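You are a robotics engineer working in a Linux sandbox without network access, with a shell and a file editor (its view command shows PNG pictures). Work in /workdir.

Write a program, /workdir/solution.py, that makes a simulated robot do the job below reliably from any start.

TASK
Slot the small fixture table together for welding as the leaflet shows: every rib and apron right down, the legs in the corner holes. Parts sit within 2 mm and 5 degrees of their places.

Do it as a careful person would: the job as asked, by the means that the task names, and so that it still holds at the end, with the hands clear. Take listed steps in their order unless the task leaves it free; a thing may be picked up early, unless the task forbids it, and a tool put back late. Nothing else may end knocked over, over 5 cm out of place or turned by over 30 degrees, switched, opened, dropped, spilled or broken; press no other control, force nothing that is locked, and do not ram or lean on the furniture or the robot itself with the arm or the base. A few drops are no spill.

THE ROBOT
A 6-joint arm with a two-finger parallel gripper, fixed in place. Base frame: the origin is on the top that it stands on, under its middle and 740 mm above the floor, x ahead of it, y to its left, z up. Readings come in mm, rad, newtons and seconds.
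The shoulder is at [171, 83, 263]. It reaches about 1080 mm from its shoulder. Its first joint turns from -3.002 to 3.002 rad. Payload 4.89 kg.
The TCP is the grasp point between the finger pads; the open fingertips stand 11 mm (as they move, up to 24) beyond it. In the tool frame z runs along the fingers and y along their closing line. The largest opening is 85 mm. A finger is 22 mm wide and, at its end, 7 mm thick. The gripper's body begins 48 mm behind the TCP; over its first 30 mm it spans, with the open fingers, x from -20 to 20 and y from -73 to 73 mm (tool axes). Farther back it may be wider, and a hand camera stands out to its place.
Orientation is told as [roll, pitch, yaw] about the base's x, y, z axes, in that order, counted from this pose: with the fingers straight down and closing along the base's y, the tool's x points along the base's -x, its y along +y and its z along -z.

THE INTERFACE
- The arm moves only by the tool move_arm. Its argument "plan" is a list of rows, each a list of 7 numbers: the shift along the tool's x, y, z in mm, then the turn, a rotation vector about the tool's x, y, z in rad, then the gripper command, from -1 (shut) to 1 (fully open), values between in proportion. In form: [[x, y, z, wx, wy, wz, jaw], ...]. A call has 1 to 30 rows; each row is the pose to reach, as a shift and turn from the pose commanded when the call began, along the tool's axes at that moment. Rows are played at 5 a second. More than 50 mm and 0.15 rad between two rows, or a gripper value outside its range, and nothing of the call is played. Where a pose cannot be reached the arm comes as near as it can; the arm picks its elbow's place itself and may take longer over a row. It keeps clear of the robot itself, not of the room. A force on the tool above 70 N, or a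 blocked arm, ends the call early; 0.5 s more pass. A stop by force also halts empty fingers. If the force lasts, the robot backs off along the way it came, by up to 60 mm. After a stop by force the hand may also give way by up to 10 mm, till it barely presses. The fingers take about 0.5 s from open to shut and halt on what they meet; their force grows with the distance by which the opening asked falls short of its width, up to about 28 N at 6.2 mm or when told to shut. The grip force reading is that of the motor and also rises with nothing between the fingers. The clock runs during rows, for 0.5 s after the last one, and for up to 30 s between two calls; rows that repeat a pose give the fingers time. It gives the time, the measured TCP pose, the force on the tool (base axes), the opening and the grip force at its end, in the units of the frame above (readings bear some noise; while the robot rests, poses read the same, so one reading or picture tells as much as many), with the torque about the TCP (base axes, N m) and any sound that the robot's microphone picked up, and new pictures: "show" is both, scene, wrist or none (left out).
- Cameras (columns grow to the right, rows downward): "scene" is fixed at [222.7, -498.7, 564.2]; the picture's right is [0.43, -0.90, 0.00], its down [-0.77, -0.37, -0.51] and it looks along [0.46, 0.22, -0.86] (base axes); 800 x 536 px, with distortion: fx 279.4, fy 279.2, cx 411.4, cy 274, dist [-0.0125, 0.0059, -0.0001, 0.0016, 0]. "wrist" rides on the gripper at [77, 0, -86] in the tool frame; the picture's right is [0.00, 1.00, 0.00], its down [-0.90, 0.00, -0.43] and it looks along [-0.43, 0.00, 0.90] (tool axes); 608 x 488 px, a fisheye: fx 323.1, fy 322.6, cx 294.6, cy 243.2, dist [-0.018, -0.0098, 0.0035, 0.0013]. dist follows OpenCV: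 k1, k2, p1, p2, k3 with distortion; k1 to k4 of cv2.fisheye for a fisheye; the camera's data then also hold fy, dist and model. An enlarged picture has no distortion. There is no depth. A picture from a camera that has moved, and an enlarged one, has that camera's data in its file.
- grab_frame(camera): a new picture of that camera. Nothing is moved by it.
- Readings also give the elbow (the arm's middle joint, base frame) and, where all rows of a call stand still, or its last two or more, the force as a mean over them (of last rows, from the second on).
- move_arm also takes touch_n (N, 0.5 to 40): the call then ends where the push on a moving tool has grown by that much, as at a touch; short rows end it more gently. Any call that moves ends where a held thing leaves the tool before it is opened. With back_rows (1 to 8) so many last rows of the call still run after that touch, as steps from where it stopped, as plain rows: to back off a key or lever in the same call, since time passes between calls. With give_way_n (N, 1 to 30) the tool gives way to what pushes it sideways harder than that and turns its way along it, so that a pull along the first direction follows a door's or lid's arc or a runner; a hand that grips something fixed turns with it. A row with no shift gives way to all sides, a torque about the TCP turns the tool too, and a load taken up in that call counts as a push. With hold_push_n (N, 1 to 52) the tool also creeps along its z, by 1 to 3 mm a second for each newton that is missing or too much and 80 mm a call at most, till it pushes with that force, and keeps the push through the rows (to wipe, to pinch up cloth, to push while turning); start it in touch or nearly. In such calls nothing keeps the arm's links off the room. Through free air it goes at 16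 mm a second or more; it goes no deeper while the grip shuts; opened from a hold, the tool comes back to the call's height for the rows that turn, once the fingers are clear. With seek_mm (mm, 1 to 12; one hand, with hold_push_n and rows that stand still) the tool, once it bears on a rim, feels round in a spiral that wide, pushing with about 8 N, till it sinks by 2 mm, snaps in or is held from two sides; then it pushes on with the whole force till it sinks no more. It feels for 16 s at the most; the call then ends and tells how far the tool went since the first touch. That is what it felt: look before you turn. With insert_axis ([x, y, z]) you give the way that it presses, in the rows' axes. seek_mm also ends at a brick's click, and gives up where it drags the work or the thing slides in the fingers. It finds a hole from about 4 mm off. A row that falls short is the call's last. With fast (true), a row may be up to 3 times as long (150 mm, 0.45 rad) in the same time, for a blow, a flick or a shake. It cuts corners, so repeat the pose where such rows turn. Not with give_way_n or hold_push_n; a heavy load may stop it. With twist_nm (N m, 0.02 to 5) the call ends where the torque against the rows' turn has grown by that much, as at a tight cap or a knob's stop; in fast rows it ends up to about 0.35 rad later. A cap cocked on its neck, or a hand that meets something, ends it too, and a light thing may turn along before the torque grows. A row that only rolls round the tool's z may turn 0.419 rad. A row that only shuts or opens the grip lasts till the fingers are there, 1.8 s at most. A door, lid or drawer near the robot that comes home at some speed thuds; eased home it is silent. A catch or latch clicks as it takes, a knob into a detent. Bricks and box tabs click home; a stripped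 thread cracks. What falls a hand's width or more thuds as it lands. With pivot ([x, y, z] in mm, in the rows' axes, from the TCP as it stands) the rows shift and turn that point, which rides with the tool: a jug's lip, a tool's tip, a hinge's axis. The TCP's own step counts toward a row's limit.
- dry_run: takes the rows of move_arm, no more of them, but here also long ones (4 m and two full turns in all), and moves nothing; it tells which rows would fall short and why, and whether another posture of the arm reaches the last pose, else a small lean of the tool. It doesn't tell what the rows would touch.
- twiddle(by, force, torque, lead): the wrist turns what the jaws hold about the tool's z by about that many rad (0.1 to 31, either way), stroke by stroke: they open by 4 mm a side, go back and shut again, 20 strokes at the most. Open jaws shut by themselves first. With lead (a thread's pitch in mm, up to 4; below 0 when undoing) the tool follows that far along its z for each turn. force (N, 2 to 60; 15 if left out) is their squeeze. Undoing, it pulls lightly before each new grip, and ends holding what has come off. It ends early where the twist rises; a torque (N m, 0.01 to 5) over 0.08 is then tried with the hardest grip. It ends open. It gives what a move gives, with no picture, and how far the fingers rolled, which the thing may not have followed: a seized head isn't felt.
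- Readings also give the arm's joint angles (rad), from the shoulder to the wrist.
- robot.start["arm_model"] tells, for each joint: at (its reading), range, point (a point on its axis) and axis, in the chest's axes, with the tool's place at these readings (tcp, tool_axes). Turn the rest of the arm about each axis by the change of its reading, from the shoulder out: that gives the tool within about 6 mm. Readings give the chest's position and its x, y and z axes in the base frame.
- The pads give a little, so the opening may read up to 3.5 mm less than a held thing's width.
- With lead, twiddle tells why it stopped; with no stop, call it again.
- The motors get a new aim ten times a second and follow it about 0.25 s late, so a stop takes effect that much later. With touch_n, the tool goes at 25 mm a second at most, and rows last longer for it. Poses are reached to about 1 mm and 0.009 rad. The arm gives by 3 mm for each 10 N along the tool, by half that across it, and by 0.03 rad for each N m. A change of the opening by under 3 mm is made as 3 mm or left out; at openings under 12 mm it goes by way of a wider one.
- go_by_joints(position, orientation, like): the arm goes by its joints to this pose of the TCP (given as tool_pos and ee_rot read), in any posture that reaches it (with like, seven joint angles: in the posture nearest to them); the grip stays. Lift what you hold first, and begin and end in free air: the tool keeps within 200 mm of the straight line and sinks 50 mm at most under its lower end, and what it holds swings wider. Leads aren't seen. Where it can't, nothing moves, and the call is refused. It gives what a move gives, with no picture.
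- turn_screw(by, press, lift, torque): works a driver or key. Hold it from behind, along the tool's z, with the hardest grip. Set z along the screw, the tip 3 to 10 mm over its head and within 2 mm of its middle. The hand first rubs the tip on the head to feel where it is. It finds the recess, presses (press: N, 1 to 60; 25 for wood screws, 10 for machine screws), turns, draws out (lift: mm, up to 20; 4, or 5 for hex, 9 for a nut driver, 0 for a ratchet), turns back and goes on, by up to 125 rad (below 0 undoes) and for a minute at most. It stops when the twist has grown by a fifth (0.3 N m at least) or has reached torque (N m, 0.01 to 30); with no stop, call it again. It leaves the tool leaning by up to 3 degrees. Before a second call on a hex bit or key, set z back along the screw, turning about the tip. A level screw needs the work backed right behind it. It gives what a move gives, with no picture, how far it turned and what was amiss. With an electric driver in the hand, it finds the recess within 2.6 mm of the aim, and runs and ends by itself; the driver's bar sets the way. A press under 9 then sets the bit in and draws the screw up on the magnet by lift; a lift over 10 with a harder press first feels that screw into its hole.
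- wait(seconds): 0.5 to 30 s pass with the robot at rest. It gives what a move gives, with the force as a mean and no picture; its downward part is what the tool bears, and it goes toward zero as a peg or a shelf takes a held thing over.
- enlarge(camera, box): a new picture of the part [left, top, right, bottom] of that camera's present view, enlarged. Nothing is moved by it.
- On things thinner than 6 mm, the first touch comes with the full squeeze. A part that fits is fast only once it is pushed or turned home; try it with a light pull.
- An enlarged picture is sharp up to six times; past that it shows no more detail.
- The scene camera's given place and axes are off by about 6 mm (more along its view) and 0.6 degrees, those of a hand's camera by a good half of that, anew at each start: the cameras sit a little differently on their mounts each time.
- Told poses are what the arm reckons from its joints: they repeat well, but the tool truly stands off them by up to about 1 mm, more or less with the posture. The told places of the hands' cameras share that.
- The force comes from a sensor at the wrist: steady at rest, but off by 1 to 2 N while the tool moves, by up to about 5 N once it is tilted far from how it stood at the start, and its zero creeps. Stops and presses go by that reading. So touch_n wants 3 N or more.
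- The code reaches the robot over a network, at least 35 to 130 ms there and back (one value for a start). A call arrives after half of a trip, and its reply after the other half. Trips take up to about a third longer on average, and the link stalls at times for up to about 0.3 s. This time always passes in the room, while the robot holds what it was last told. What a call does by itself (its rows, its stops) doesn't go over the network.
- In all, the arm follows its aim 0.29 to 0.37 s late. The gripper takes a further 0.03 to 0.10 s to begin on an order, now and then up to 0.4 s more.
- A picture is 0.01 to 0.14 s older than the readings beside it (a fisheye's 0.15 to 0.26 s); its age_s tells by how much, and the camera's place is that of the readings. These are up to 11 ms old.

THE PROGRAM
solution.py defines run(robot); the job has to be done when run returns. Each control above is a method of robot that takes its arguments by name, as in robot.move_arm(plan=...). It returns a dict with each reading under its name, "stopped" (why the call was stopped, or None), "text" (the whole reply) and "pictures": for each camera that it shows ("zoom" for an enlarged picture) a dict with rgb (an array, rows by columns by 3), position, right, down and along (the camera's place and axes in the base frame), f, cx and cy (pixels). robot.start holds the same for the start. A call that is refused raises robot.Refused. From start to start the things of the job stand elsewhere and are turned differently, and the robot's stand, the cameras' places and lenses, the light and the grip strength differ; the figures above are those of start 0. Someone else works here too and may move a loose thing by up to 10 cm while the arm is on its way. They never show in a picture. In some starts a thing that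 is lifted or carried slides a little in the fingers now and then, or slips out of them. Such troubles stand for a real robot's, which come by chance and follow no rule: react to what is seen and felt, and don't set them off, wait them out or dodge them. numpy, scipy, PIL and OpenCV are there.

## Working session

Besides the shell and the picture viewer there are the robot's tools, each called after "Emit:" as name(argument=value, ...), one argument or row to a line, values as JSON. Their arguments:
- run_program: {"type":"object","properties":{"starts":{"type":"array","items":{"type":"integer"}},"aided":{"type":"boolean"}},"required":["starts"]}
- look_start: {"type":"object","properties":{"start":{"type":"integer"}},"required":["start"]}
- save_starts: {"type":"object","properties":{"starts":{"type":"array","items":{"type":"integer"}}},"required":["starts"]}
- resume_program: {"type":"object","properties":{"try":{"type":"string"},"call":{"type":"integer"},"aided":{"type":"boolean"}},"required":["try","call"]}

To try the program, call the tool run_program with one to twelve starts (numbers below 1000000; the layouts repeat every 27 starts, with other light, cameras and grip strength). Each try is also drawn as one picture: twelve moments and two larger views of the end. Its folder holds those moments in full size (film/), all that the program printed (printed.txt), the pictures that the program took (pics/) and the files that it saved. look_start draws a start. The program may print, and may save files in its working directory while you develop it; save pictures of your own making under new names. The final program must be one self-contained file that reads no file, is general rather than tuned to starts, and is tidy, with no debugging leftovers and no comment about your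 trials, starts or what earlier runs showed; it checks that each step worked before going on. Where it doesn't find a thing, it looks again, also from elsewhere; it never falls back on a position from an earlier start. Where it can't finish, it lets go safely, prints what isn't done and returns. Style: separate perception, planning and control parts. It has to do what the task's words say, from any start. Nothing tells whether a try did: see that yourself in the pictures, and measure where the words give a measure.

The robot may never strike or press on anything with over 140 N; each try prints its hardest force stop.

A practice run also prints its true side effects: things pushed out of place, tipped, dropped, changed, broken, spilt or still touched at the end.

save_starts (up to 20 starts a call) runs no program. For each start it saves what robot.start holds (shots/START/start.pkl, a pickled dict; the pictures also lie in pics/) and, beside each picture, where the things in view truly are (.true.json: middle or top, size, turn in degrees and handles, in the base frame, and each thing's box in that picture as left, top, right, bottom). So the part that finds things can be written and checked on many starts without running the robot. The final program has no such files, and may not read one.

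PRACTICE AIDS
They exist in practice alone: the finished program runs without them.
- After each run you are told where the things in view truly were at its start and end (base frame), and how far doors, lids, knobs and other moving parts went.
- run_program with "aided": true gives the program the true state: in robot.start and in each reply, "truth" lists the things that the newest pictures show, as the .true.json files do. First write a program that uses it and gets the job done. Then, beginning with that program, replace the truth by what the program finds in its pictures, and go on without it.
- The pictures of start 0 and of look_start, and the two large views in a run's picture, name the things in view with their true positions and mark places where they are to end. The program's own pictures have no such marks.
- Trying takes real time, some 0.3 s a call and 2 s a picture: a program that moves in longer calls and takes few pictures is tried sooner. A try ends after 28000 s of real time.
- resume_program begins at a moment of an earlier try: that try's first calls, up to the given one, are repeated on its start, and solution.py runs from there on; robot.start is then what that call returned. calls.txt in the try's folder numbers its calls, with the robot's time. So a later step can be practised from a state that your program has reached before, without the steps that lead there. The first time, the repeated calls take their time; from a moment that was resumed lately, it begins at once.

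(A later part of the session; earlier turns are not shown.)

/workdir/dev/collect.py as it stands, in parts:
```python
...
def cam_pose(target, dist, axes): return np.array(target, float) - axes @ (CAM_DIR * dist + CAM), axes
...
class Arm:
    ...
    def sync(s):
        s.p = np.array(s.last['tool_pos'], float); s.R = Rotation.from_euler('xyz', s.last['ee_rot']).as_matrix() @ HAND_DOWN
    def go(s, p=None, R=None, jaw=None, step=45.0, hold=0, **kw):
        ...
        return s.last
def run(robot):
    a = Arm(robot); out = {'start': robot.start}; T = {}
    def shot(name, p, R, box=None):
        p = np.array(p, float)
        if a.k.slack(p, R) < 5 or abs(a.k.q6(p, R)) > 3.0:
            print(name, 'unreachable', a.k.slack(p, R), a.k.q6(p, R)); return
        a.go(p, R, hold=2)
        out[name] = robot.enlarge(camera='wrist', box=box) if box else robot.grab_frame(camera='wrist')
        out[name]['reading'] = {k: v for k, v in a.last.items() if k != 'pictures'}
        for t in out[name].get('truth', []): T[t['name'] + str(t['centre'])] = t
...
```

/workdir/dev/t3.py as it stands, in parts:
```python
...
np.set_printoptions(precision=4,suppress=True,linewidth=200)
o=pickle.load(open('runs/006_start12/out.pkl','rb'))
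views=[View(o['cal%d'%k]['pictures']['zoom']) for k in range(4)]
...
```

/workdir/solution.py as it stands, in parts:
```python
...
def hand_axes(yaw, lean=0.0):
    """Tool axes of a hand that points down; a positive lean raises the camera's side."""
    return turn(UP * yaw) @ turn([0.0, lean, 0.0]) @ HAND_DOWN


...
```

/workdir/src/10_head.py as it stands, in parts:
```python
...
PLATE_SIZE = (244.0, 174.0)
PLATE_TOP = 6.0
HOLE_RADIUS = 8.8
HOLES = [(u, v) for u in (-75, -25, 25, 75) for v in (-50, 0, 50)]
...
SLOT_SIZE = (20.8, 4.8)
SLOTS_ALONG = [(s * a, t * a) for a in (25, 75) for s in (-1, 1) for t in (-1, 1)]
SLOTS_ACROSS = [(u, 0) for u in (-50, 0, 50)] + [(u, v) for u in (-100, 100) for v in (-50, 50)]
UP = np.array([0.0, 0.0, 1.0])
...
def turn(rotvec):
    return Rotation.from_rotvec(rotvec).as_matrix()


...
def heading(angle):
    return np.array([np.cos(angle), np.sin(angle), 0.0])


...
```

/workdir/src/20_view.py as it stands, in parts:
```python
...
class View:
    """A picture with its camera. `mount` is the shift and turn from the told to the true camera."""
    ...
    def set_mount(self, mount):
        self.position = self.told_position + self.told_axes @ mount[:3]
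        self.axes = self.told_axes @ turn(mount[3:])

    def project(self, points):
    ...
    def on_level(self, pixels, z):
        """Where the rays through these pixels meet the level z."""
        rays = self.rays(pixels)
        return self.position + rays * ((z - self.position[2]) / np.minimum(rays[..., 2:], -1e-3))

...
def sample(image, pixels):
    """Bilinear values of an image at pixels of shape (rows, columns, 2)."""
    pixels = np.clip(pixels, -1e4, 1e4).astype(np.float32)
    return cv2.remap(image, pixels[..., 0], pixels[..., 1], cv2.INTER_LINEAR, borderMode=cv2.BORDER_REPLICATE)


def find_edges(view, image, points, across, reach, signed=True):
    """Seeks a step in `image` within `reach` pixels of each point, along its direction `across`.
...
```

```bash
cd /workdir; ls runs/007_start1/pics/*.png | xargs -n1 basename | tr '\n' ' '; python3 - <<'EOF'
import pickle,numpy as np,cv2
def im(o,k):
    p=list(o[k]['pictures'].values())[0]['rgb'][...,::-1]
    M=np.zeros((488,608,3),np.uint8); h=min(488,p.shape[0]); s=(p.shape[0]-h)//2; M[:h]=p[s:s+h]; cv2.putText(M,k,(5,20),0,0.7,(0,255,255),2); return M
rows=[]
for s,ks in ((1,['s1','s2','leg2']),(15,['s1','s2','leg0']),(20,['long','cross','leg1'])):
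    o=pickle.load(open(f'runs/007_start{s}/out.pkl','rb')); rows.append(np.hstack([im(o,k) for k in ks]))
cv2.imwrite('dev/a.png',np.vstack(rows))
EOF
```

```text
000_scene.png 000_wrist.png 003_wrist.png 006_wrist.png 008_wrist.png 011_wrist.png 014_wrist.png 016_wrist.png 018_wrist.png 021_zoom.png 023_zoom.png 026_zoom.png 028_zoom.png 031_zoom.png 033_zoom.png 
```

View /workdir/dev/a.png

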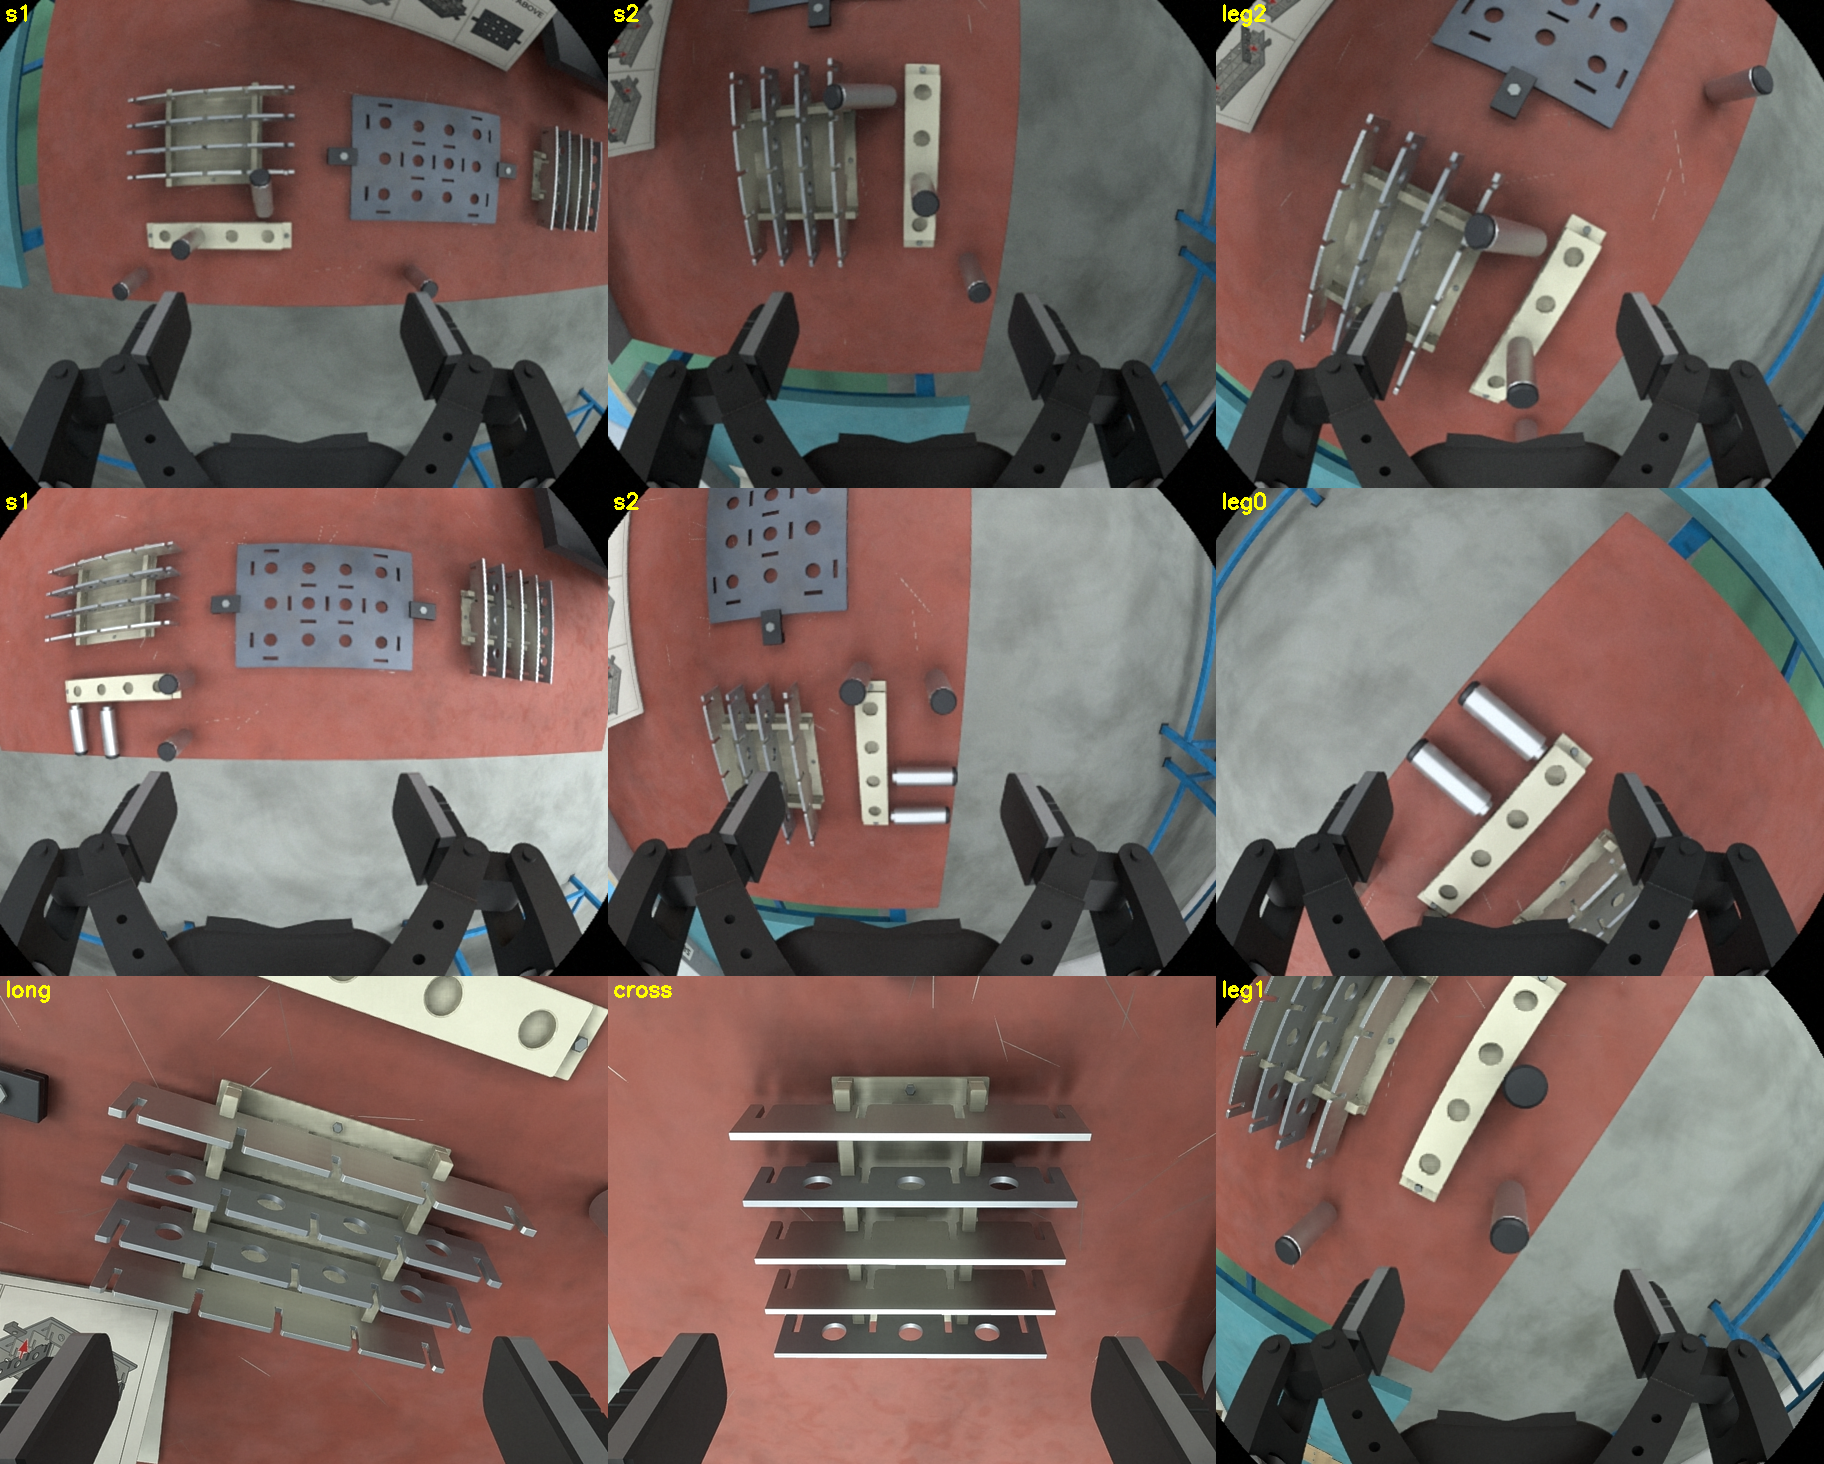

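```bash
cd /workdir; sed -i 's/^PLATE_SIZE = .*/PLATE_SIZE = (243.5, 173.4)/; s/^HOLE_RADIUS = .*/HOLE_RADIUS = 8.5/; s/^SLOT_SIZE = .*/SLOT_SIZE = (20.55, 4.55)/' src/10_head.py
cat >> src/20_view.py <<'EOF'
def level_grid(middle, half, scale, z, angle=0.0):
    """Points of a level grid with `scale` points a mm; its columns run along `angle`."""
    along, across = (np.arange(-h * scale, h * scale + 0.5) / scale for h in half)
    origin = np.array([middle[0], middle[1], z], float)
    return origin + along[None, :, None] * heading(angle) + across[:, None, None] * heading(angle + np.pi / 2)


def redness(rgb):
    """High on the bench top, near zero on grey things."""
    return (rgb[..., 0] - (rgb[..., 1] + rgb[..., 2]) / 2) / (rgb.sum(-1) + 30)


def edge_misfit(view, points, edges):
    """Distance in pixels from projected points to the edges that were found for them."""
    pixels, normals, weight = edges
    return ((view.project(points) - pixels) * normals).sum(1) * weight


EOF
cat > src/30_plate.py <<'EOF'
# ======================================================================================
# Perception: the top plate, which also serves to calibrate the hand camera
# ======================================================================================

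@dataclass
class Plate:
    centre: np.ndarray
    yaw: float

    def at(self, u, v, height=0.0):
        return self.centre + u * heading(self.yaw) + v * heading(self.yaw + np.pi / 2) + height * UP


def plate_outline():
    """Points on the plate's rim and slots, the ways off the steel, and which points are slots."""
    points, normals, is_slot = [], [], []
    for slots, (along, across) in ((SLOTS_ALONG, np.eye(3)[:2]), (SLOTS_ACROSS, np.eye(3)[1::-1])):
        for u, v in slots:
            for side in (-1, 1):
                for t in (-7, -2.5, 2.5, 7):
                    points.append([u, v, 0] + t * along + side * SLOT_SIZE[1] / 2 * across)
                    normals.append(-side * across)
                points.append([u, v, 0] + side * SLOT_SIZE[0] / 2 * along)
                normals.append(-side * along)
    is_slot = [True] * len(points)
    for side in (-1, 1):
        for t in np.linspace(-110, 110, 12):
            points += [[t, side * PLATE_SIZE[1] / 2, 0]]
            normals += [[0, side, 0]]
        for t in (-78, -60, -42, -24, 24, 42, 60, 78):
            points += [[side * PLATE_SIZE[0] / 2, t, 0]]
            normals += [[side, 0, 0]]
    is_slot += [False] * (len(points) - len(is_slot))
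    return np.array(points, float), np.array(normals, float), np.array(is_slot)


def match_plate(view, middle, span, angles, scale=0.5):
    """The best match of the holed plate within `span` of `middle`: its score and its place."""
    half = (PLATE_SIZE[0] / 2 + 10, PLATE_SIZE[1] / 2 + 10)
    u, v, _ = np.moveaxis(level_grid((0, 0), half, scale, 0), -1, 0)
    steel = (np.abs(u) < PLATE_SIZE[0] / 2) & (np.abs(v) < PLATE_SIZE[1] / 2)
    for hole in HOLES:
        steel &= np.hypot(u - hole[0], v - hole[1]) > HOLE_RADIUS
    pattern = cv2.GaussianBlur((~steel).astype(np.float32), (0, 0), 0.8)
    red = redness(view.rgb)
    best = (-1.0, None)
    for angle in angles:
        grid = level_grid(middle, (half[0] + span, half[1] + span), scale, PLATE_TOP, angle)
        scores = cv2.matchTemplate(sample(red, view.project(grid)), pattern, cv2.TM_CCOEFF_NORMED)
        row, column = np.unravel_index(np.argmax(scores), scores.shape)
        if scores[row, column] > best[0]:
            centre = grid[row + pattern.shape[0] // 2, column + pattern.shape[1] // 2]
            best = (float(scores[row, column]), Plate(centre, angle))
    return best


def find_plate(view):
    """The plate in a picture of the bench, or None."""
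    below = view.on_level(view.centre, PLATE_TOP)
    _, plate = match_plate(view, below, 400, np.radians(np.arange(0, 180, 6)), 0.25)
    score, plate = match_plate(view, plate.centre, 16, plate.yaw + np.radians(np.arange(-6, 6.1, 1)))
    return plate if score > 0.6 else None


def plate_edges(view, centre, axes, reach):
    points, normals, _ = plate_outline()
    blue = np.ascontiguousarray(view.rgb[..., 2])
    pixels, across, height = find_edges(view, blue, centre + points @ axes.T, normals @ axes.T, reach)
    return pixels, across, (height > 0.35 * np.percentile(height, 75)) * 1.0


def calibrate(views, plate):
    """Fits the camera's mount and the plate's place to several pictures of the plate.

    Returns the mount, the plate and the share of the plate's edges that fit within half a pixel.
    """
    points = plate_outline()[0]
    edges = []
    for view in views:
        _, near = match_plate(view, plate.centre, 24, plate.yaw + np.radians(np.arange(-2, 2.1, 0.5)), 1.0)
        edges.append(plate_edges(view, near.centre, turn(UP * near.yaw), 6))

    def plate_pose(x):
        return np.array([x[6], x[7], PLATE_TOP]), turn([x[9], x[10], 0]) @ turn(UP * x[8])

    def misfit(x):
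        centre, axes = plate_pose(x)
        for view in views:
            view.set_mount(x[:6])
        fits = [edge_misfit(view, centre + points @ axes.T, found) for view, found in zip(views, edges)]
        return np.concatenate(fits + [x[:3] / 20, x[3:6] / 0.04, x[9:] / 0.01])

    x = np.r_[np.zeros(6), plate.centre[:2], plate.yaw, 0, 0]
    for tolerance in (2.0, 0.5, 0.3):
        x = least_squares(misfit, x, loss="cauchy", f_scale=tolerance, x_scale="jac").x
        misfit(x)
        edges = [plate_edges(view, *plate_pose(x), 2.5) for view in views]
    found = np.concatenate([weight for _, _, weight in edges]) > 0
    share = np.mean(found & (np.abs(misfit(x)[:len(found)]) < 0.5))
    return x[:6], Plate(plate_pose(x)[0], x[8]), share


EOF
cat > dev/load.py <<'EOF'
import pickle,sys,glob,time,os
for f in sorted(glob.glob('/workdir/src/*.py')): exec(compile(open(f).read(),f,'exec'))
np.set_printoptions(precision=4,suppress=True,linewidth=200)
def pic(r): return list(r['pictures'].values())[0]
EOF
cat > dev/t5.py <<'EOF'
exec(open('dev/load.py').read())
for d in sorted(glob.glob('runs/007_*')):
    o=pickle.load(open(d+'/out.pkl','rb')); t=time.time()
    P=find_plate(View(pic(o['s0']))); P1=find_plate(View(pic(o['s1'])))
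    vs=[View(pic(o['cal%d'%k])) for k in range(4) if 'cal%d'%k in o]
    m,Q,share=calibrate(vs,P)
    print(d,P.centre,round(P.yaw,3),P1.centre,m,Q.centre,round(Q.yaw,4),round(share,2),round(time.time()-t,1))
    pts=plate_outline()[0]
    for k in ['s0','s1','cal0','cal1','cal2','cal3']:
        v=View(pic(o[k]),m); e=plate_edges(v,Q.centre,turn(UP*Q.yaw),2.5)
        s=least_squares(lambda x: edge_misfit(v,Q.centre+[x[0],x[1],0]+pts@turn(UP*(Q.yaw+x[2]/1000)).T,e),np.zeros(3),loss='cauchy',f_scale=0.3)
        print('  ',k,s.x.round(2),end='')
    print()
EOF
python3 dev/t5.py
```

```text
runs/007_start1 [ 328.6703 -400.7374    6.    ] 1.571 [ 329.7827 -402.4366    6.    ] [-1.7186  1.2404 -0.8577  0.0025  0.0092 -0.0066] [ 330.1053 -398.4501    6.    ] 1.571 0.93 0.7
   s0 [-0.62 -0.32 -0.15]   s1 [-0.71 -0.51 -0.12]   cal0 [-0.09  0.06  0.35]   cal1 [ 0.   -0.    0.22]   cal2 [ 0.02  0.14 -0.54]   cal3 [ 0.03 -0.11 -0.04]
runs/007_start15 [ 268.1569 -560.1261    6.    ] 1.571 [ 271.554 -558.389    6.   ] [ 2.0822  5.3206  2.4466  0.0002  0.0137 -0.0061] [ 278.9056 -550.6208    6.    ] 1.5722 0.92 0.7
   s0 [-0.72 -1.19  1.16]   s1 [-0.98 -0.8   0.02]   cal0 [-0.09  0.22  0.88]   cal1 [ 0.09 -0.07  0.45]   cal2 [-0.03  0.04 -0.24]   cal3 [-0.01 -0.05 -0.19]
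runs/007_start20 [ 324.6503 -397.3428    6.    ] 1.571 [ 326.6926 -398.3855    6.    ] [ 1.0733  0.53   -0.105  -0.0044 -0.0046 -0.0057] [ 329.44   -398.8127    6.    ] 1.5701 0.94 0.6
   s0 [-0.56 -0.36  1.23]   s1 [-0.62 -0.68  0.86]   cal0 [-0.06 -0.07  0.76]   cal1 [-0.09  0.08 -0.09]   cal2 [ 0.09  0.1  -0.42]   cal3 [ 0.04 -0.06  0.07]
runs/007_start24 [ 279.1836 -552.413     6.    ] 1.571 [ 277.2728 -554.225     6.    ] [0.563  1.911  0.2578 0.0054 0.0028 0.0052] [ 279.3097 -550.4718    6.    ] 1.5703 0.93 0.6
   s0 [-1.15 -0.61  1.28]   s1 [-0.88 -0.32 -0.26]   cal0 [-0.04  0.16  0.93]   cal1 [ 0.07 -0.17  0.04]   cal2 [-0.09  0.07 -0.27]   cal3 [ 0.    0.   -0.22]
runs/007_start5 [ 326.9971 -447.7175    6.    ] 1.571 [ 327.6978 -446.9494    6.    ] [-1.5964  0.3491  3.9351 -0.0006 -0.0033 -0.0065] [ 330.7367 -450.8373    6.    ] 1.5708 0.91 0.6
   s0 [-0.41 -1.    0.75]   s1 [-0.55 -0.95  0.27]   cal0 [ 0.05 -0.11  0.71]   cal1 [-0.01  0.03 -0.03]   cal2 [-0.01 -0.13 -0.03]   cal3 [-0.01  0.07 -0.5 ]
runs/007_start6 [ 336.4873 -503.5614    6.    ] 1.571 [ 336.6974 -505.8455    6.    ] [ 0.0976 -5.4863 -2.6239  0.002   0.0051  0.0053] [ 331.0016 -500.6222    6.    ] 1.5696 0.96 0.6
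   s0 [-1.06 -1.26  0.08]   s1 [-0.52 -1.13  0.78]   cal0 [-0.01  0.02  0.35]   cal1 [ 0.07 -0.02  0.27]   cal2 [-0.01 -0.14  0.11]   cal3 [-0.05 -0.03 -0.15]
```

```bash
cd /workdir; cat > dev/t6.py <<'EOF'
exec(open('dev/load.py').read())
o=pickle.load(open('runs/006_start12/out.pkl','rb'))
P=find_plate(View(pic(o['survey'])))
vs=[View(pic(o['cal%d'%k])) for k in range(4)]
m,Q,share=calibrate(vs,P); print(m,Q)
pts=plate_outline()[0]
for k in ['survey','cal3','slot','hover','hoverz']:
    v=View(pic(o[k]),m); e=plate_edges(v,Q.centre,turn(UP*Q.yaw),4)
    r=edge_misfit(v,Q.centre+pts@turn(UP*Q.yaw).T,e); ok=e[2]>0
    s=least_squares(lambda x: (r+e[1]@x)[ok],np.zeros(2),loss='cauchy',f_scale=0.3)
    print(k,v.focal,v.centre,ok.sum(),'pixel offset',s.x.round(2), 'angle',(s.x/v.focal*1000).round(2))
EOF
python3 dev/t6.py
```

```text
[-1.6026  0.1279  2.3219  0.0006  0.0014 -0.0005] Plate(centre=array([ 329.3059, -499.2031,    6.    ]), yaw=np.float64(1.5687381739689783))
survey [323.1 322.6] [294.6 243.2] 190 pixel offset [-0.3 -0.5] angle [-0.92 -1.56]
cal3 [447.8 447.8] [302.9 333.5] 182 pixel offset [0.04 0.12] angle [0.1  0.28]
slot [2268.1 2268.1] [301.3 326.6] 48 pixel offset [1.4  1.95] angle [0.62 0.86]
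hover [323.1 322.6] [294.6 243.2] 129 pixel offset [-0.13  0.12] angle [-0.4   0.36]
hoverz [389.4 389.4] [302.9 454.3] 116 pixel offset [0.32 0.61] angle [0.81 1.56]
```

```bash
cd /workdir; python3 - <<'EOF'
s=open('dev/collect.py').read()
open('dev/armlib.py','w').write(s[:s.index('def run(robot)')])
EOF
cat > dev/exp1.py <<'EOF'
def brief(r): return ' '.join('%s' % (r.get(k),) for k in ('time_s', 'tool_pos', 'ee_rot', 'wrist_force', 'torque', 'finger_gap', 'finger_force', 'stopped'))
def run(robot):
    a = Arm(robot); out = {'start': robot.start}
    def zoom(name, box):
        out[name] = robot.enlarge(camera='wrist', box=box); out[name]['reading'] = {k: v for k, v in a.last.items() if k != 'pictures'}
        return out[name]['pictures']['zoom']
    a.go([a.p[0], a.p[1], 370]); a.go([400, -480, 370], hand_axes(0, 0.3), hold=2)
    r = robot.grab_frame(camera='wrist'); T = r['truth']
    plate = find_plate(View(r['pictures']['wrist'])); views = []
    for k, (yaw, d) in enumerate([(1.3, (0, 50, 0)), (0, (30, -40, 0)), (-np.pi, (30, -50, 0)), (-np.pi / 2, (-30, 30, 0))]):
        a.go(*cam_pose(plate.centre + d, 260, hand_axes(yaw, 0.21)), hold=2)
        views.append(View(zoom('cal%d' % k, [125, 60, 465, 400])))
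    mount, plate, share = calibrate(views, plate); print(mount, plate, share); out['mount'] = mount; out['plate'] = (plate.centre, plate.yaw)
    places = {'long rib': [(0, 25), (0, -25)], 'long apron': [(0, 75), (0, -75)], 'cross rib': [(-50, 0), (0, 0), (50, 0)], 'end apron': [(-100, 0), (100, 0)]}
    n = 0
    try:
      for name, spots in places.items():
        for t, spot in zip([t for t in T if t['name'] == name], spots):
            n += 1
            long = name.startswith('long'); c = np.array(t['centre']); R = hand_axes(-np.pi / 2 if long else 0, 0.17)
            tip = np.array([c[0], c[1], 31.]); p = tip - 24 * R[:, 2]
            a.go(p + 75 * UP, R, jaw=-0.6, hold=2); zoom('pre%d' % n, [175, 0, 415, 320])
            a.go(p + 25 * UP); a.go(p, step=5, touch_n=5); print(n, name, 'down', brief(a.last))
            a.go(jaw=-1, hold=3); print('  shut', brief(a.last))
            a.go(p + 70 * UP, step=15, hold=2); print('  up', brief(a.last))
            R2 = hand_axes((plate.yaw - np.pi if long else plate.yaw - np.pi / 2), 0.17)
            q = plate.at(*spot, 21) - 24 * R2[:, 2]
            a.go([q[0], q[1], a.p[2]], R2); h = 10 if long else 45
            a.go(q + h * UP, step=20, hold=2)
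            for _ in range(2):
                e = q + h * UP - a.last['tool_pos']; a.go(a.p + e, hold=2); print('  hover', e.round(2), brief(a.last))
            zoom('hover%d' % n, [175, 0, 415, 320])
            a.go(a.p - (h + 3) * UP, step=2, touch_n=8); print('  in', (a.last['tool_pos'] - q).round(2), brief(a.last))
            print('  w', brief(robot.wait(seconds=0.5)))
            if a.last['tool_pos'][2] - q[2] > 2:
                for _ in range(2): a.go(hold=2); print('  z', brief(a.last))
                a.go(a.p + UP, hold=2); print('  +1', brief(a.last))
                a.last = robot.move_arm(plan=[[0, 0, 0, 0, 0, 0, -1]] * 3, hold_push_n=12, seek_mm=2, insert_axis=list(map(float, a.R.T @ -UP))); print(a.last['text']); a.sync()
            a.go(jaw=-0.6, hold=2); print('  open', brief(a.last))
            a.go([a.p[0], a.p[1], 130], step=15)
    finally:
        pickle.dump(out, open('out.pkl', 'wb'))
EOF
cat src/*.py dev/armlib.py dev/exp1.py > solution.py
```

```text
(no output)
```

Emit:
run_program(
  starts=[7],
  aided=true,
)

```text
start 7: the program ran to its end; ended at 308 s after 170 calls; force stops 0; side effects: none; picture: runs/008_start7/film.png
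truly, at the start (base frame, mm): long rib middle [354.0, -760.0, 27.0], turned 90.0 degrees; long apron middle [318.0, -760.0, 27.0], turned 90.0 degrees; long apron middle [282.0, -760.0, 27.0], turned 90.0 degrees; long rib middle [246.0, -760.0, 27.0], turned 90.0 degrees; cross rib middle [330.0, -232.0, 27.0], turned 180.0 degrees; end apron middle [330.0, -196.0, 27.0], turned 180.0 degrees; cross rib middle [330.0, -160.0, 27.0], turned 180.0 degrees; cross rib middle [330.0, -124.0, 27.0], turned 180.0 degrees; end apron middle [330.0, -88.0, 27.0], turned 180.0 degrees; table leg middle [497.0, -924.0, 41.0], turned -78.0 degrees; table leg middle [509.0, -836.0, 41.0], turned -144.0 degrees; table leg middle [511.0, -698.0, 41.0], turned -138.0 degrees; table leg middle [468.0, -522.0, 41.0], turned -26.0 degrees; fixture table leaflet middle [12.0, -508.0, 133.0], turned 94.0 degrees
truly, at the end (base frame, mm): long rib middle [305.0, -450.0, 23.0], turned 90.0 degrees; long apron middle [255.0, -450.0, 23.0], turned 90.0 degrees; long apron middle [405.0, -450.0, 23.0], turned 90.0 degrees; long rib middle [212.0, -758.0, 4.0], turned 90.0 degrees; cross rib middle [330.0, -500.0, 23.0], turned -180.0 degrees; end apron middle [330.0, -550.0, 23.0], turned -180.0 degrees; cross rib middle [330.0, -450.0, 23.0], turned -180.0 degrees; cross rib middle [330.0, -400.0, 23.0], turned -180.0 degrees; end apron middle [332.0, -88.0, 27.0], turned 180.0 degrees; table leg middle [497.0, -924.0, 41.0], turned -78.0 degrees; table leg middle [509.0, -836.0, 41.0], turned -144.0 degrees; table leg middle [511.0, -698.0, 41.0], turned -138.0 degrees; table leg middle [468.0, -522.0, 41.0], turned -26.0 degrees; fixture table leaflet middle [12.0, -508.0, 133.0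], turned 94.0 degrees
1.3, -0.1, -1.4] [0.0, -0.08, 0.0] 4.0 19.6 None
  z 273.0 [335.1, -550.9, 70.5] [0.0, 0.169, 0.002] [-1.3, -0.4, -1.5] [0.04, -0.08, 0.0] 4.0 19.3 None
  +1 274.3 [335.1, -550.9, 70.5] [0.0, 0.169, 0.002] [-1.2, -0.1, -1.6] [0.0, -0.08, -0.01] 4.0 19.6 None
time_s: 277.8
tool_pos: [334.6, -550.0, 50.7]
ee_rot: [0.005, 0.168, 0.002]
wrist_force: [-0.2, 0.1, 0.9]
mean force: [-1.24, 1.39, 4.63]
torque: [-0.02, -0.1, 0.02]
finger_gap: 4.0
finger_force: 20.2
joint angles: [-1.264, 0.679, 0.0, 1.759, 2.382, 1.73, -1.262]
elbow: [147.0, -251.9, 593.9]
joints allow a turn about the tool's z of: [4.189, -1.745]
the tool went since the first touch: [-0.6, 0.8, -18.9]
chest position: [0.0, -0.0, 262.8]
chest axes: [[1.0, 0.0, 0.0], [0.0, 1.0, 0.0], [0.0, 0.0, 1.0]]
stopped in row 3: it sank and bears again, or is held from two sides; the commanded pose is now the measured one
  open 279.3 [334.6, -550.1, 50.7] [0.003, 0.168, 0.002] [-0.5, -0.1, 0.4] [-0.01, -0.1, 0.0] 16.8 0.1 None
9 end apron down 287.7 [333.4, -88.4, 54.3] [-0.004, 0.169, 0.0] [0.0, -0.1, 0.7] [-0.03, -0.03, 0.01] 16.8 0.1 None
  shut 289.5 [333.5, -88.6, 54.1] [-0.004, 0.169, 0.0] [-0.2, 1.3, 5.4] [0.0, -0.02, 0.01] 4.0 20.6 None
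STOP stopped in row 6: the held thing left the tool; the commanded pose is now the measured one que: [-0.08, -0.05, 0.0]
finger_gap: 0.0
finger_force: 18.9
joint angles: [-0.695, -0.098, 0.0, 2.581, 2.354, 1.681, -0.688]
elbow: [33.0, 32.2, 686.1]
joints allow a turn about the tool's z of: [3.665, -2.269]
chest position: [0.0, -0.0, 262.8]
chest axes: [[1.0, 0.0, 0.0], [0.0, 1.0, 0.0], [0.0, 0.0, 1.0]]
stopped in row 6: the held thing left the tool; the commanded pose is now the measured one
  up 291.2 [333.5, -88.0, 124.5] [-0.004, 0.169, 0.0] [-0.4, 0.4, -0.1] [-0.08, -0.05, 0.0] 0.0 18.9 stopped in row 6: the held thing left the tool; the commanded pose is now the measured one
  hover [ 0.21  0.69 -0.05] 296.2 [335.2, -350.5, 95.6] [0.003, 0.169, 0.002] [-0.6, -0.1, -0.1] [-0.02, -0.09, 0.0] 0.0 18.6 None
  hover [-0.49 -0.31  0.05] 297.5 [335.2, -350.5, 95.6] [0.003, 0.169, 0.002] [-0.8, -0.4, 0.2] [0.02, -0.13, -0.01] 0.0 18.9 None
  in [-0.01  0.41 -2.75] 303.2 [334.7, -350.4, 47.9] [0.003, 0.169, 0.002] [-0.5, 0.0, 0.3] [-0.03, -0.08, 0.01] 0.0 19.0 None
  w 304.3 [334.7, -350.4, 48.0] [0.003, 0.169, 0.002] [-0.7, 0.0, 0.6] [-0.02, -0.12, 0.01] 0.0 18.8 None
  open 305.8 [334.7, -350.4, 47.9] [0.003, 0.169, 0.002] [-0.6, -0.2, 0.5] [0.0, -0.1, 0.0] 16.8 0.0 None
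```

```bash
cd /workdir; d=$(ls -d runs/*/ | tail -1); grep -v '^joint\|^elbow\|^chest\|^torque\|^finger\|^ee_rot\|^time_s' $d/printed.txt | cut -c1-220 | head -90
```

```text
[-0.83596814 -0.36486263  2.3536255  -0.00510509  0.00375865 -0.00402781] Plate(centre=array([ 330.92936603, -450.81915238,    6.        ]), yaw=np.float64(1.5735534959191904)) 0.906578947368421
1 long rib down 25.6 [353.8, -764.2, 54.6] [0.0, 0.171, -1.571] [-0.6, -0.1, 0.6] [-0.02, -0.09, -0.02] 16.3 0.1 None
  shut 27.3 [353.8, -764.2, 54.8] [-0.002, 0.171, -1.571] [-0.9, -0.3, 1.0] [0.09, -0.08, 0.0] 4.0 20.3 None
  up 29.5 [353.8, -763.9, 124.6] [0.0, 0.171, -1.571] [0.0, -0.2, -3.1] [0.02, -0.02, -0.03] 4.0 20.1 None
  hover [ 0.04  0.05 -0.05] 34.9 [305.9, -455.0, 60.8] [0.0, 0.171, -1.57] [-0.5, -0.3, -1.6] [0.0, -0.07, 0.0] 4.0 20.2 None
  hover [ 0.04  0.05 -0.15] 36.2 [305.9, -455.0, 60.8] [0.0, 0.171, -1.57] [-0.5, -0.3, -1.3] [-0.02, -0.09, 0.0] 4.0 20.3 None
STOP stopped in row 7: the force on the tool changed by as much as was asked; the commanded pose now lies on the row's line, as far along as the tool got 
stopped in row 7: the force on the tool changed by as much as was asked; the commanded pose now lies on the row's line, as far along as the tool got
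  in [-0.44  0.45  0.15] 38.6 [305.5, -454.5, 50.8] [0.0, 0.171, -1.57] [-0.4, -0.4, -1.3] [0.13, -0.01, -0.01] 4.0 20.0 stopped in row 7: the force on the tool changed by as much as was asked; the commanded pose now lie
  w 39.7 [305.5, -454.4, 50.9] [-0.002, 0.171, -1.57] [-0.4, -0.3, -2.2] [0.01, -0.03, -0.01] 4.0 20.5 None
  open 41.2 [305.6, -454.7, 50.8] [-0.002, 0.171, -1.57] [-0.3, 0.1, 0.0] [-0.02, -0.05, -0.02] 16.8 0.0 None
2 long rib down 49.1 [246.5, -764.5, 54.8] [0.002, 0.168, -1.571] [-0.3, -0.6, 0.5] [0.06, -0.06, -0.01] 16.8 0.0 None
  shut 50.8 [246.5, -764.6, 55.1] [0.0, 0.166, -1.571] [-0.9, -0.1, 2.0] [0.16, -0.07, -0.03] 4.0 20.2 None
STOP stopped in row 7: the held thing left the tool; the commanded pose is now the measured one ue: [0.05, -0.03, -0.02]
stopped in row 7: the held thing left the tool; the commanded pose is now the measured one
  up 52.4 [246.9, -764.6, 125.0] [0.002, 0.166, -1.571] [-0.1, -0.3, -0.7] [0.05, -0.03, -0.02] 0.0 18.8 stopped in row 7: the held thing left the tool; the commanded pose is now the measured one
  hover [0.24 0.09 0.15] 58.0 [355.7, -455.0, 60.5] [0.0, 0.173, -1.571] [0.1, -0.4, 0.4] [0.05, 0.0, 0.01] 0.0 19.1 None
  hover [0.24 0.19 0.15] 59.3 [355.7, -455.0, 60.5] [0.0, 0.173, -1.571] [0.1, -0.2, 0.7] [0.01, 0.01, 0.01] 0.0 18.5 None
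  in [-0.24 -0.29 -3.15] 61.6 [355.7, -455.1, 47.5] [0.0, 0.173, -1.571] [-0.4, -0.6, 0.5] [0.07, -0.06, -0.01] 0.0 19.0 None
  w 62.7 [355.7, -455.0, 47.4] [0.0, 0.173, -1.571] [-0.3, -0.6, 0.4] [0.07, -0.06, -0.01] 0.0 18.4 None
  open 64.2 [355.7, -455.0, 47.5] [0.0, 0.173, -1.571] [-0.4, -0.5, 0.3] [0.05, -0.06, 0.0] 16.8 0.0 None
3 long apron down 71.8 [317.9, -764.4, 54.8] [0.0, 0.173, -1.571] [-0.5, -0.6, 0.5] [0.05, -0.09, 0.0] 16.8 0.0 None
  shut 73.6 [317.9, -764.4, 54.9] [0.0, 0.173, -1.571] [-0.6, 0.0, 0.7] [0.08, -0.07, 0.0] 4.0 19.8 None
  up 75.7 [317.6, -763.9, 124.4] [0.0, 0.173, -1.571] [0.0, 0.0, -2.9] [-0.01, -0.02, -0.02] 4.0 20.2 None
  hover [0.34 0.41 0.45] 81.3 [256.4, -454.6, 60.7] [0.0, 0.171, -1.571] [0.1, 0.0, -2.2] [-0.02, 0.0, 0.01] 4.0 20.0 None
  hover [-0.46 -0.49 -0.05] 82.6 [255.6, -455.2, 60.9] [0.0, 0.171, -1.571] [-0.2, -0.2, -2.1] [0.01, -0.04, -0.01] 4.0 20.3 None
STOP stopped in row 6: the force on the tool changed by as much as was asked; the commanded pose now lies on the row's line, as far along as the tool got 0.4
stopped in row 6: the force on the tool changed by as much as was asked; the commanded pose now lies on the row's line, as far along as the tool got
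  in [-0.44  0.19  4.55] 84.6 [255.5, -454.9, 55.2] [0.0, 0.171, -1.571] [-0.1, -0.1, -2.2] [-0.01, -0.02, -0.01] 4.0 20.4 stopped in row 6: the force on the tool changed by as much as was asked; the commanded pose now l
  w 85.7 [255.4, -454.9, 55.2] [0.0, 0.173, -1.571] [0.0, -0.3, -2.1] [0.02, -0.01, -0.02] 4.0 20.7 None
  z 87.0 [255.5, -454.9, 55.2] [0.0, 0.173, -1.571] [0.2, -0.1, -1.8] [-0.03, 0.0, 0.0] 4.0 20.1 None
  z 88.4 [255.4, -454.9, 55.2] [0.0, 0.173, -1.571] [-0.1, -0.1, -2.1] [-0.01, -0.03, -0.02] 4.0 19.9 None
  +1 89.7 [254.8, -455.5, 55.7] [0.0, 0.171, -1.571] [-0.4, 0.1, -2.1] [-0.04, -0.07, -0.02] 4.0 20.2 None
tool_pos: [254.9, -454.7, 50.4]
wrist_force: [-0.1, -3.1, 6.6]
mean force: [-0.01, -0.01, 5.8]
the tool went since the first touch: [-0.1, 0.1, -4.4]
  open 109.0 [254.9, -454.5, 50.4] [-0.002, 0.182, -1.56] [-0.1, -0.5, 0.2] [0.06, -0.04, -0.01] 16.8 0.0 None
4 long apron down 116.6 [279.8, -762.2, 49.8] [0.0, 0.176, -1.578] [-0.6, -0.6, 0.4] [0.06, -0.11, -0.02] 16.8 0.0 None
  shut 118.3 [281.2, -761.9, 50.0] [0.003, 0.175, -1.574] [3.6, -0.3, 1.0] [0.07, -0.15, 0.11] 4.0 19.9 None
  up 120.5 [279.8, -761.7, 119.2] [0.0, 0.174, -1.578] [-0.3, 0.3, -2.7] [-0.04, -0.05, -0.03] 4.0 19.3 None
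  hover [-0.06 -0.07  3.55] 127.8 [406.3, -453.6, 60.6] [0.002, 0.178, -1.578] [-0.2, -0.1, -2.2] [0.0, -0.05, -0.02] 4.0 20.1 None
  hover [-0.36 -1.07  0.05] 129.2 [406.0, -454.4, 60.9] [0.002, 0.178, -1.578] [0.0, 0.0, -2.0] [-0.02, -0.01, -0.03] 4.0 20.6 None
STOP stopped in row 7: the force on the tool changed by as much as was asked; the commanded pose now lies on the row's line, as far along as the tool got 
stopped in row 7: the force on the tool changed by as much as was asked; the commanded pose now lies on the row's line, as far along as the tool got
  in [-0.24 -0.13  4.35] 131.2 [405.7, -454.8, 55.0] [0.002, 0.174, -1.578] [0.0, -0.1, -1.8] [-0.02, 0.0, 0.0] 4.0 20.4 stopped in row 7: the force on the tool changed by as much as was asked; the commanded pose now lie
  w 132.3 [405.7, -454.9, 55.2] [0.002, 0.174, -1.578] [0.2, 0.0, -1.9] [-0.04, 0.02, 0.01] 4.0 20.2 None
  z 133.6 [405.7, -454.9, 55.1] [0.002, 0.174, -1.578] [0.1, 0.0, -1.9] [-0.04, 0.0, 0.01] 4.0 20.2 None
  z 134.9 [405.7, -454.9, 55.1] [0.002, 0.174, -1.578] [0.0, 0.0, -1.7] [-0.04, 0.0, 0.01] 4.0 20.4 None
  +1 136.3 [405.9, -454.5, 55.4] [0.002, 0.174, -1.578] [0.3, 0.0, -2.0] [-0.04, 0.03, 0.01] 4.0 20.1 None
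tool_pos: [404.9, -451.6, 48.9]
wrist_force: [-0.2, -0.4, -1.8]
mean force: [-0.31, 0.49, 5.66]
the tool went since the first touch: [-0.9, 3.0, -5.7]
stopped in row 3: it sank and bears again, or is held from two sides; the commanded pose is now the measured one
  open 142.8 [405.0, -451.7, 49.0] [-0.003, 0.178, -1.573] [-0.3, -0.5, 0.6] [0.06, -0.06, 0.0] 16.8 0.0 None
5 cross rib down 151.6 [334.0, -232.1, 54.7] [-0.002, 0.169, -0.003] [-0.2, 0.1, 0.2] [-0.04, -0.03, 0.01] 16.8 0.1 None
  shut 153.3 [334.0, -232.0, 54.8] [0.0, 0.169, -0.002] [-0.4, 0.2, 0.9] [0.05, -0.02, -0.01] 4.0 20.1 None
  up 155.5 [334.0, -232.0, 124.6] [-0.002, 0.168, -0.002] [-0.8, -0.2, -2.6] [0.0, -0.09, -0.02] 4.0 19.9 None
  hover [0.43 0.39 0.35] 160.3 [336.3, -500.8, 95.8] [0.0, 0.169, -0.002] [-0.2, -0.2, -1.7] [0.01, -0.04, 0.0] 4.0 19.8 None
  hover [-1.17 -0.01 -0.15] 161.7 [334.8, -501.0, 96.4] [0.0, 0.169, -0.002] [-0.3, 0.1, -1.5] [-0.04, -0.06, 0.01] 4.0 19.5 None
STOP stopped in row 17: the force on the tool changed by as much as was asked; the commanded pose now lies on the row's line, as far along as the tool got 1
stopped in row 17: the force on the tool changed by as much as was asked; the commanded pose now lies on the row's line, as far along as the tool got
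  in [-9.300e-01  1.000e-02  1.865e+01] 165.7 [334.2, -500.8, 69.3] [0.0, 0.169, -0.002] [-0.3, 0.2, -1.9] [-0.05, -0.04, -0.02] 4.0 20.1 stopped in row 17: the force on the tool changed by as much as was asked; the comm
  w 166.8 [334.2, -500.8, 69.4] [0.0, 0.169, -0.002] [-0.3, -0.1, -2.4] [-0.02, -0.03, -0.02] 4.0 20.2 None
  z 168.2 [334.2, -500.8, 69.4] [0.0, 0.169, -0.002] [-0.3, 0.0, -1.9] [-0.03, -0.04, -0.01] 4.0 20.3 None
  z 169.5 [334.2, -500.8, 69.4] [0.0, 0.169, -0.002] [-0.2, 0.0, -2.1] [-0.03, -0.04, -0.02] 4.0 20.0 None
  +1 170.8 [334.1, -500.8, 69.8] [0.0, 0.169, -0.002] [-0.5, -0.2, -2.1] [0.0, -0.07, -0.02] 4.0 20.4 None
tool_pos: [333.4, -499.3, 50.4]
wrist_force: [0.5, -0.2, 0.8]
mean force: [-0.58, -0.14, 4.57]
the tool went since the first touch: [-0.8, 1.2, -0.1]
stopped in row 3: it sank and bears again, or is held from two sides; the commanded pose is now the measured one
  open 179.6 [333.4, -499.3, 50.4] [-0.012, 0.164, -0.002] [0.2, 0.0, 0.1] [-0.02, 0.02, 0.0] 16.8 0.0 None
6 cross rib down 187.4 [333.8, -159.9, 53.6] [-0.002, 0.173, -0.003] [0.0, -0.3, 0.3] [0.0, -0.01, 0.0] 16.8 0.0 None
  shut 189.2 [333.9, -160.0, 53.7] [-0.002, 0.171, -0.003] [-0.4, 2.6, 10.0] [0.13, 0.12, -0.07] 4.0 19.9 None
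  up 191.3 [333.9, -160.3, 124.1] [-0.002, 0.171, -0.003] [-0.8, -0.2, -2.5] [0.0, -0.11, -0.01] 4.0 20.1 None
  hover [-0.01  0.09 -0.05] 196.4 [335.0, -450.9, 95.8] [-0.004, 0.168, 0.002] [-0.1, 0.4, -1.7] [-0.08, -0.01, 0.01] 4.0 19.9 None
  hover [-0.01  0.09 -0.15] 197.8 [335.0, -450.9, 95.8] [-0.004, 0.168, 0.002] [-0.1, 0.3, -1.5] [-0.07, -0.02, 0.01] 4.0 19.7 None
STOP stopped in row 15: the force on the tool changed by as much as was asked; the commanded pose now lies on the row's line, as far along as the tool got joint angles: [-1.206, 0.503, 0.0, 2.019, 2.464, 1.73, -1.204]
stopped in row 15: the force on the tool changed by as much as was asked; the commanded pose now lies on the row's line, as far along as the tool got
  in [-0.69  0.31 21.35] 201.5 [334.3, -450.5, 72.0] [-0.004, 0.169, 0.002] [-0.6, 0.4, -2.1] [-0.06, 0.02, -0.01] 4.0 20.3 stopped in row 15: the force on the tool changed by as much as was asked; the commanded pose now
  w 202.6 [334.4, -450.5, 72.2] [-0.004, 0.169, 0.002] [-0.3, 0.1, -1.8] [-0.05, 0.07, -0.02] 4.0 20.1 None
  z 203.9 [334.4, -450.5, 72.2] [-0.004, 0.169, 0.002] [-0.6, 0.1, -1.8] [-0.06, 0.01, -0.02] 4.0 20.6 None
  z 205.2 [334.4, -450.5, 72.2] [-0.004, 0.169, 0.002] [-0.7, 0.0, -1.6] [-0.03, 0.0, -0.02] 4.0 20.1 None
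  +1 206.6 [334.4, -450.5, 72.2] [-0.004, 0.169, 0.002] [-0.3, 0.1, -1.9] [-0.06, 0.07, -0.02] 4.0 19.7 None
tool_pos: [334.2, -450.6, 52.9]
wrist_force: [-0.8, 0.5, 0.2]
mean force: [-1.52, 1.24, 2.37]
the tool went since the first touch: [-0.6, -0.2, -17.5]
```

View /workdir/runs/008_start7/film.png

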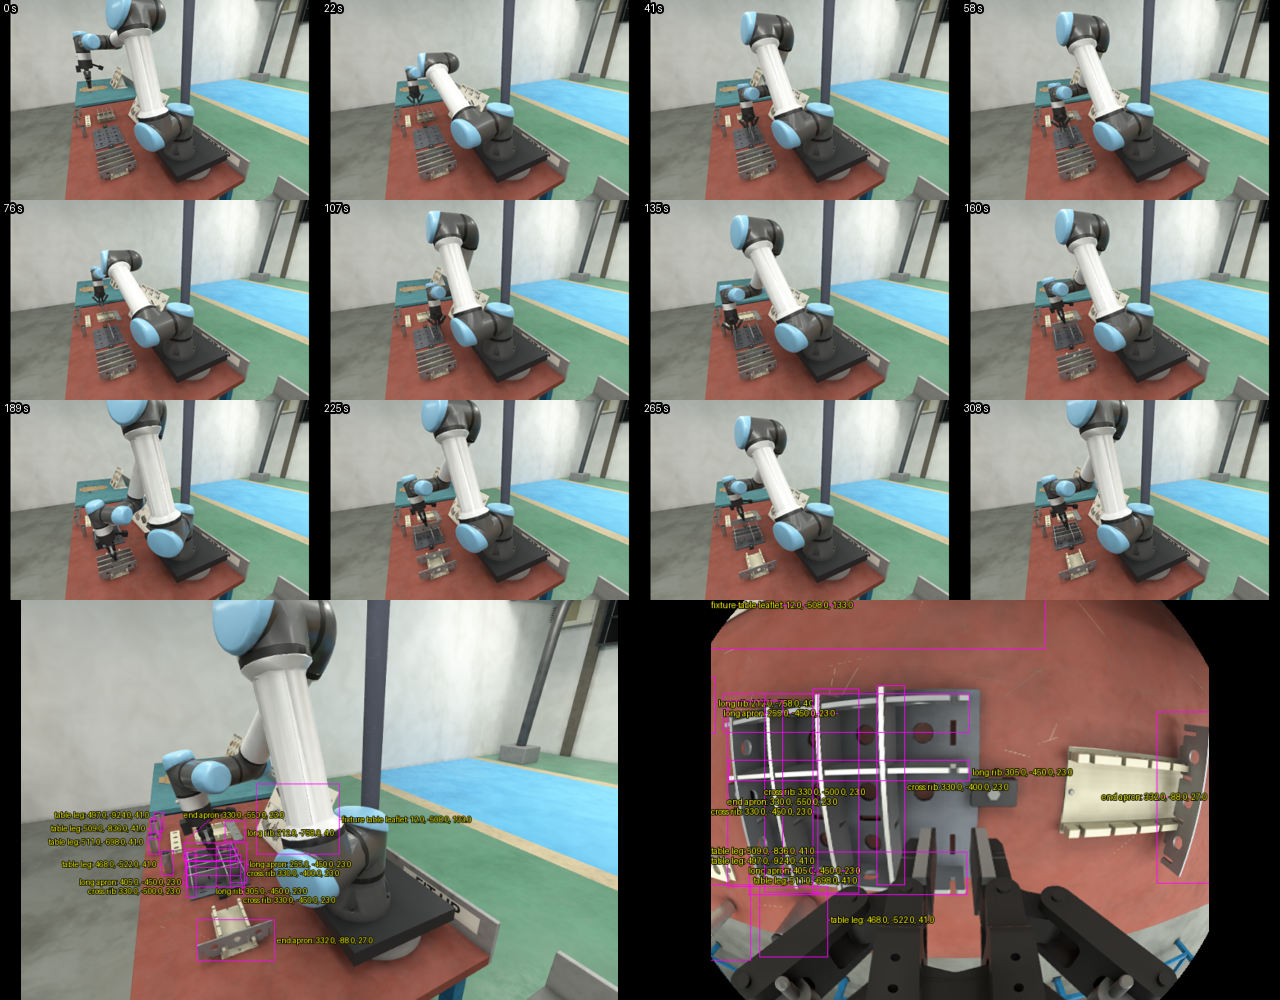

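```bash
cd /workdir; cat > dev/showk.py <<'EOF'
import pickle,numpy as np,cv2,sys
def im(o,k):
    p=list(o[k]['pictures'].values())[0]['rgb'][...,::-1]
    M=np.zeros((608,608,3),np.uint8); M[:p.shape[0],:min(608,p.shape[1])]=p[:,:608]; cv2.putText(M,k,(5,20),0,0.7,(0,255,255),2); return M
o=pickle.load(open(sys.argv[1]+'/out.pkl','rb')); ks=sys.argv[2:]
ims=[im(o,k) for k in ks]
while len(ims)%3: ims.append(ims[0]*0)
cv2.imwrite('dev/a.png',np.vstack([np.hstack(ims[i:i+3]) for i in range(0,len(ims),3)]))
EOF
python3 dev/showk.py runs/008_start7 pre1 hover1 hover3 pre5 hover5 pre4
```

```text
(no output)
```

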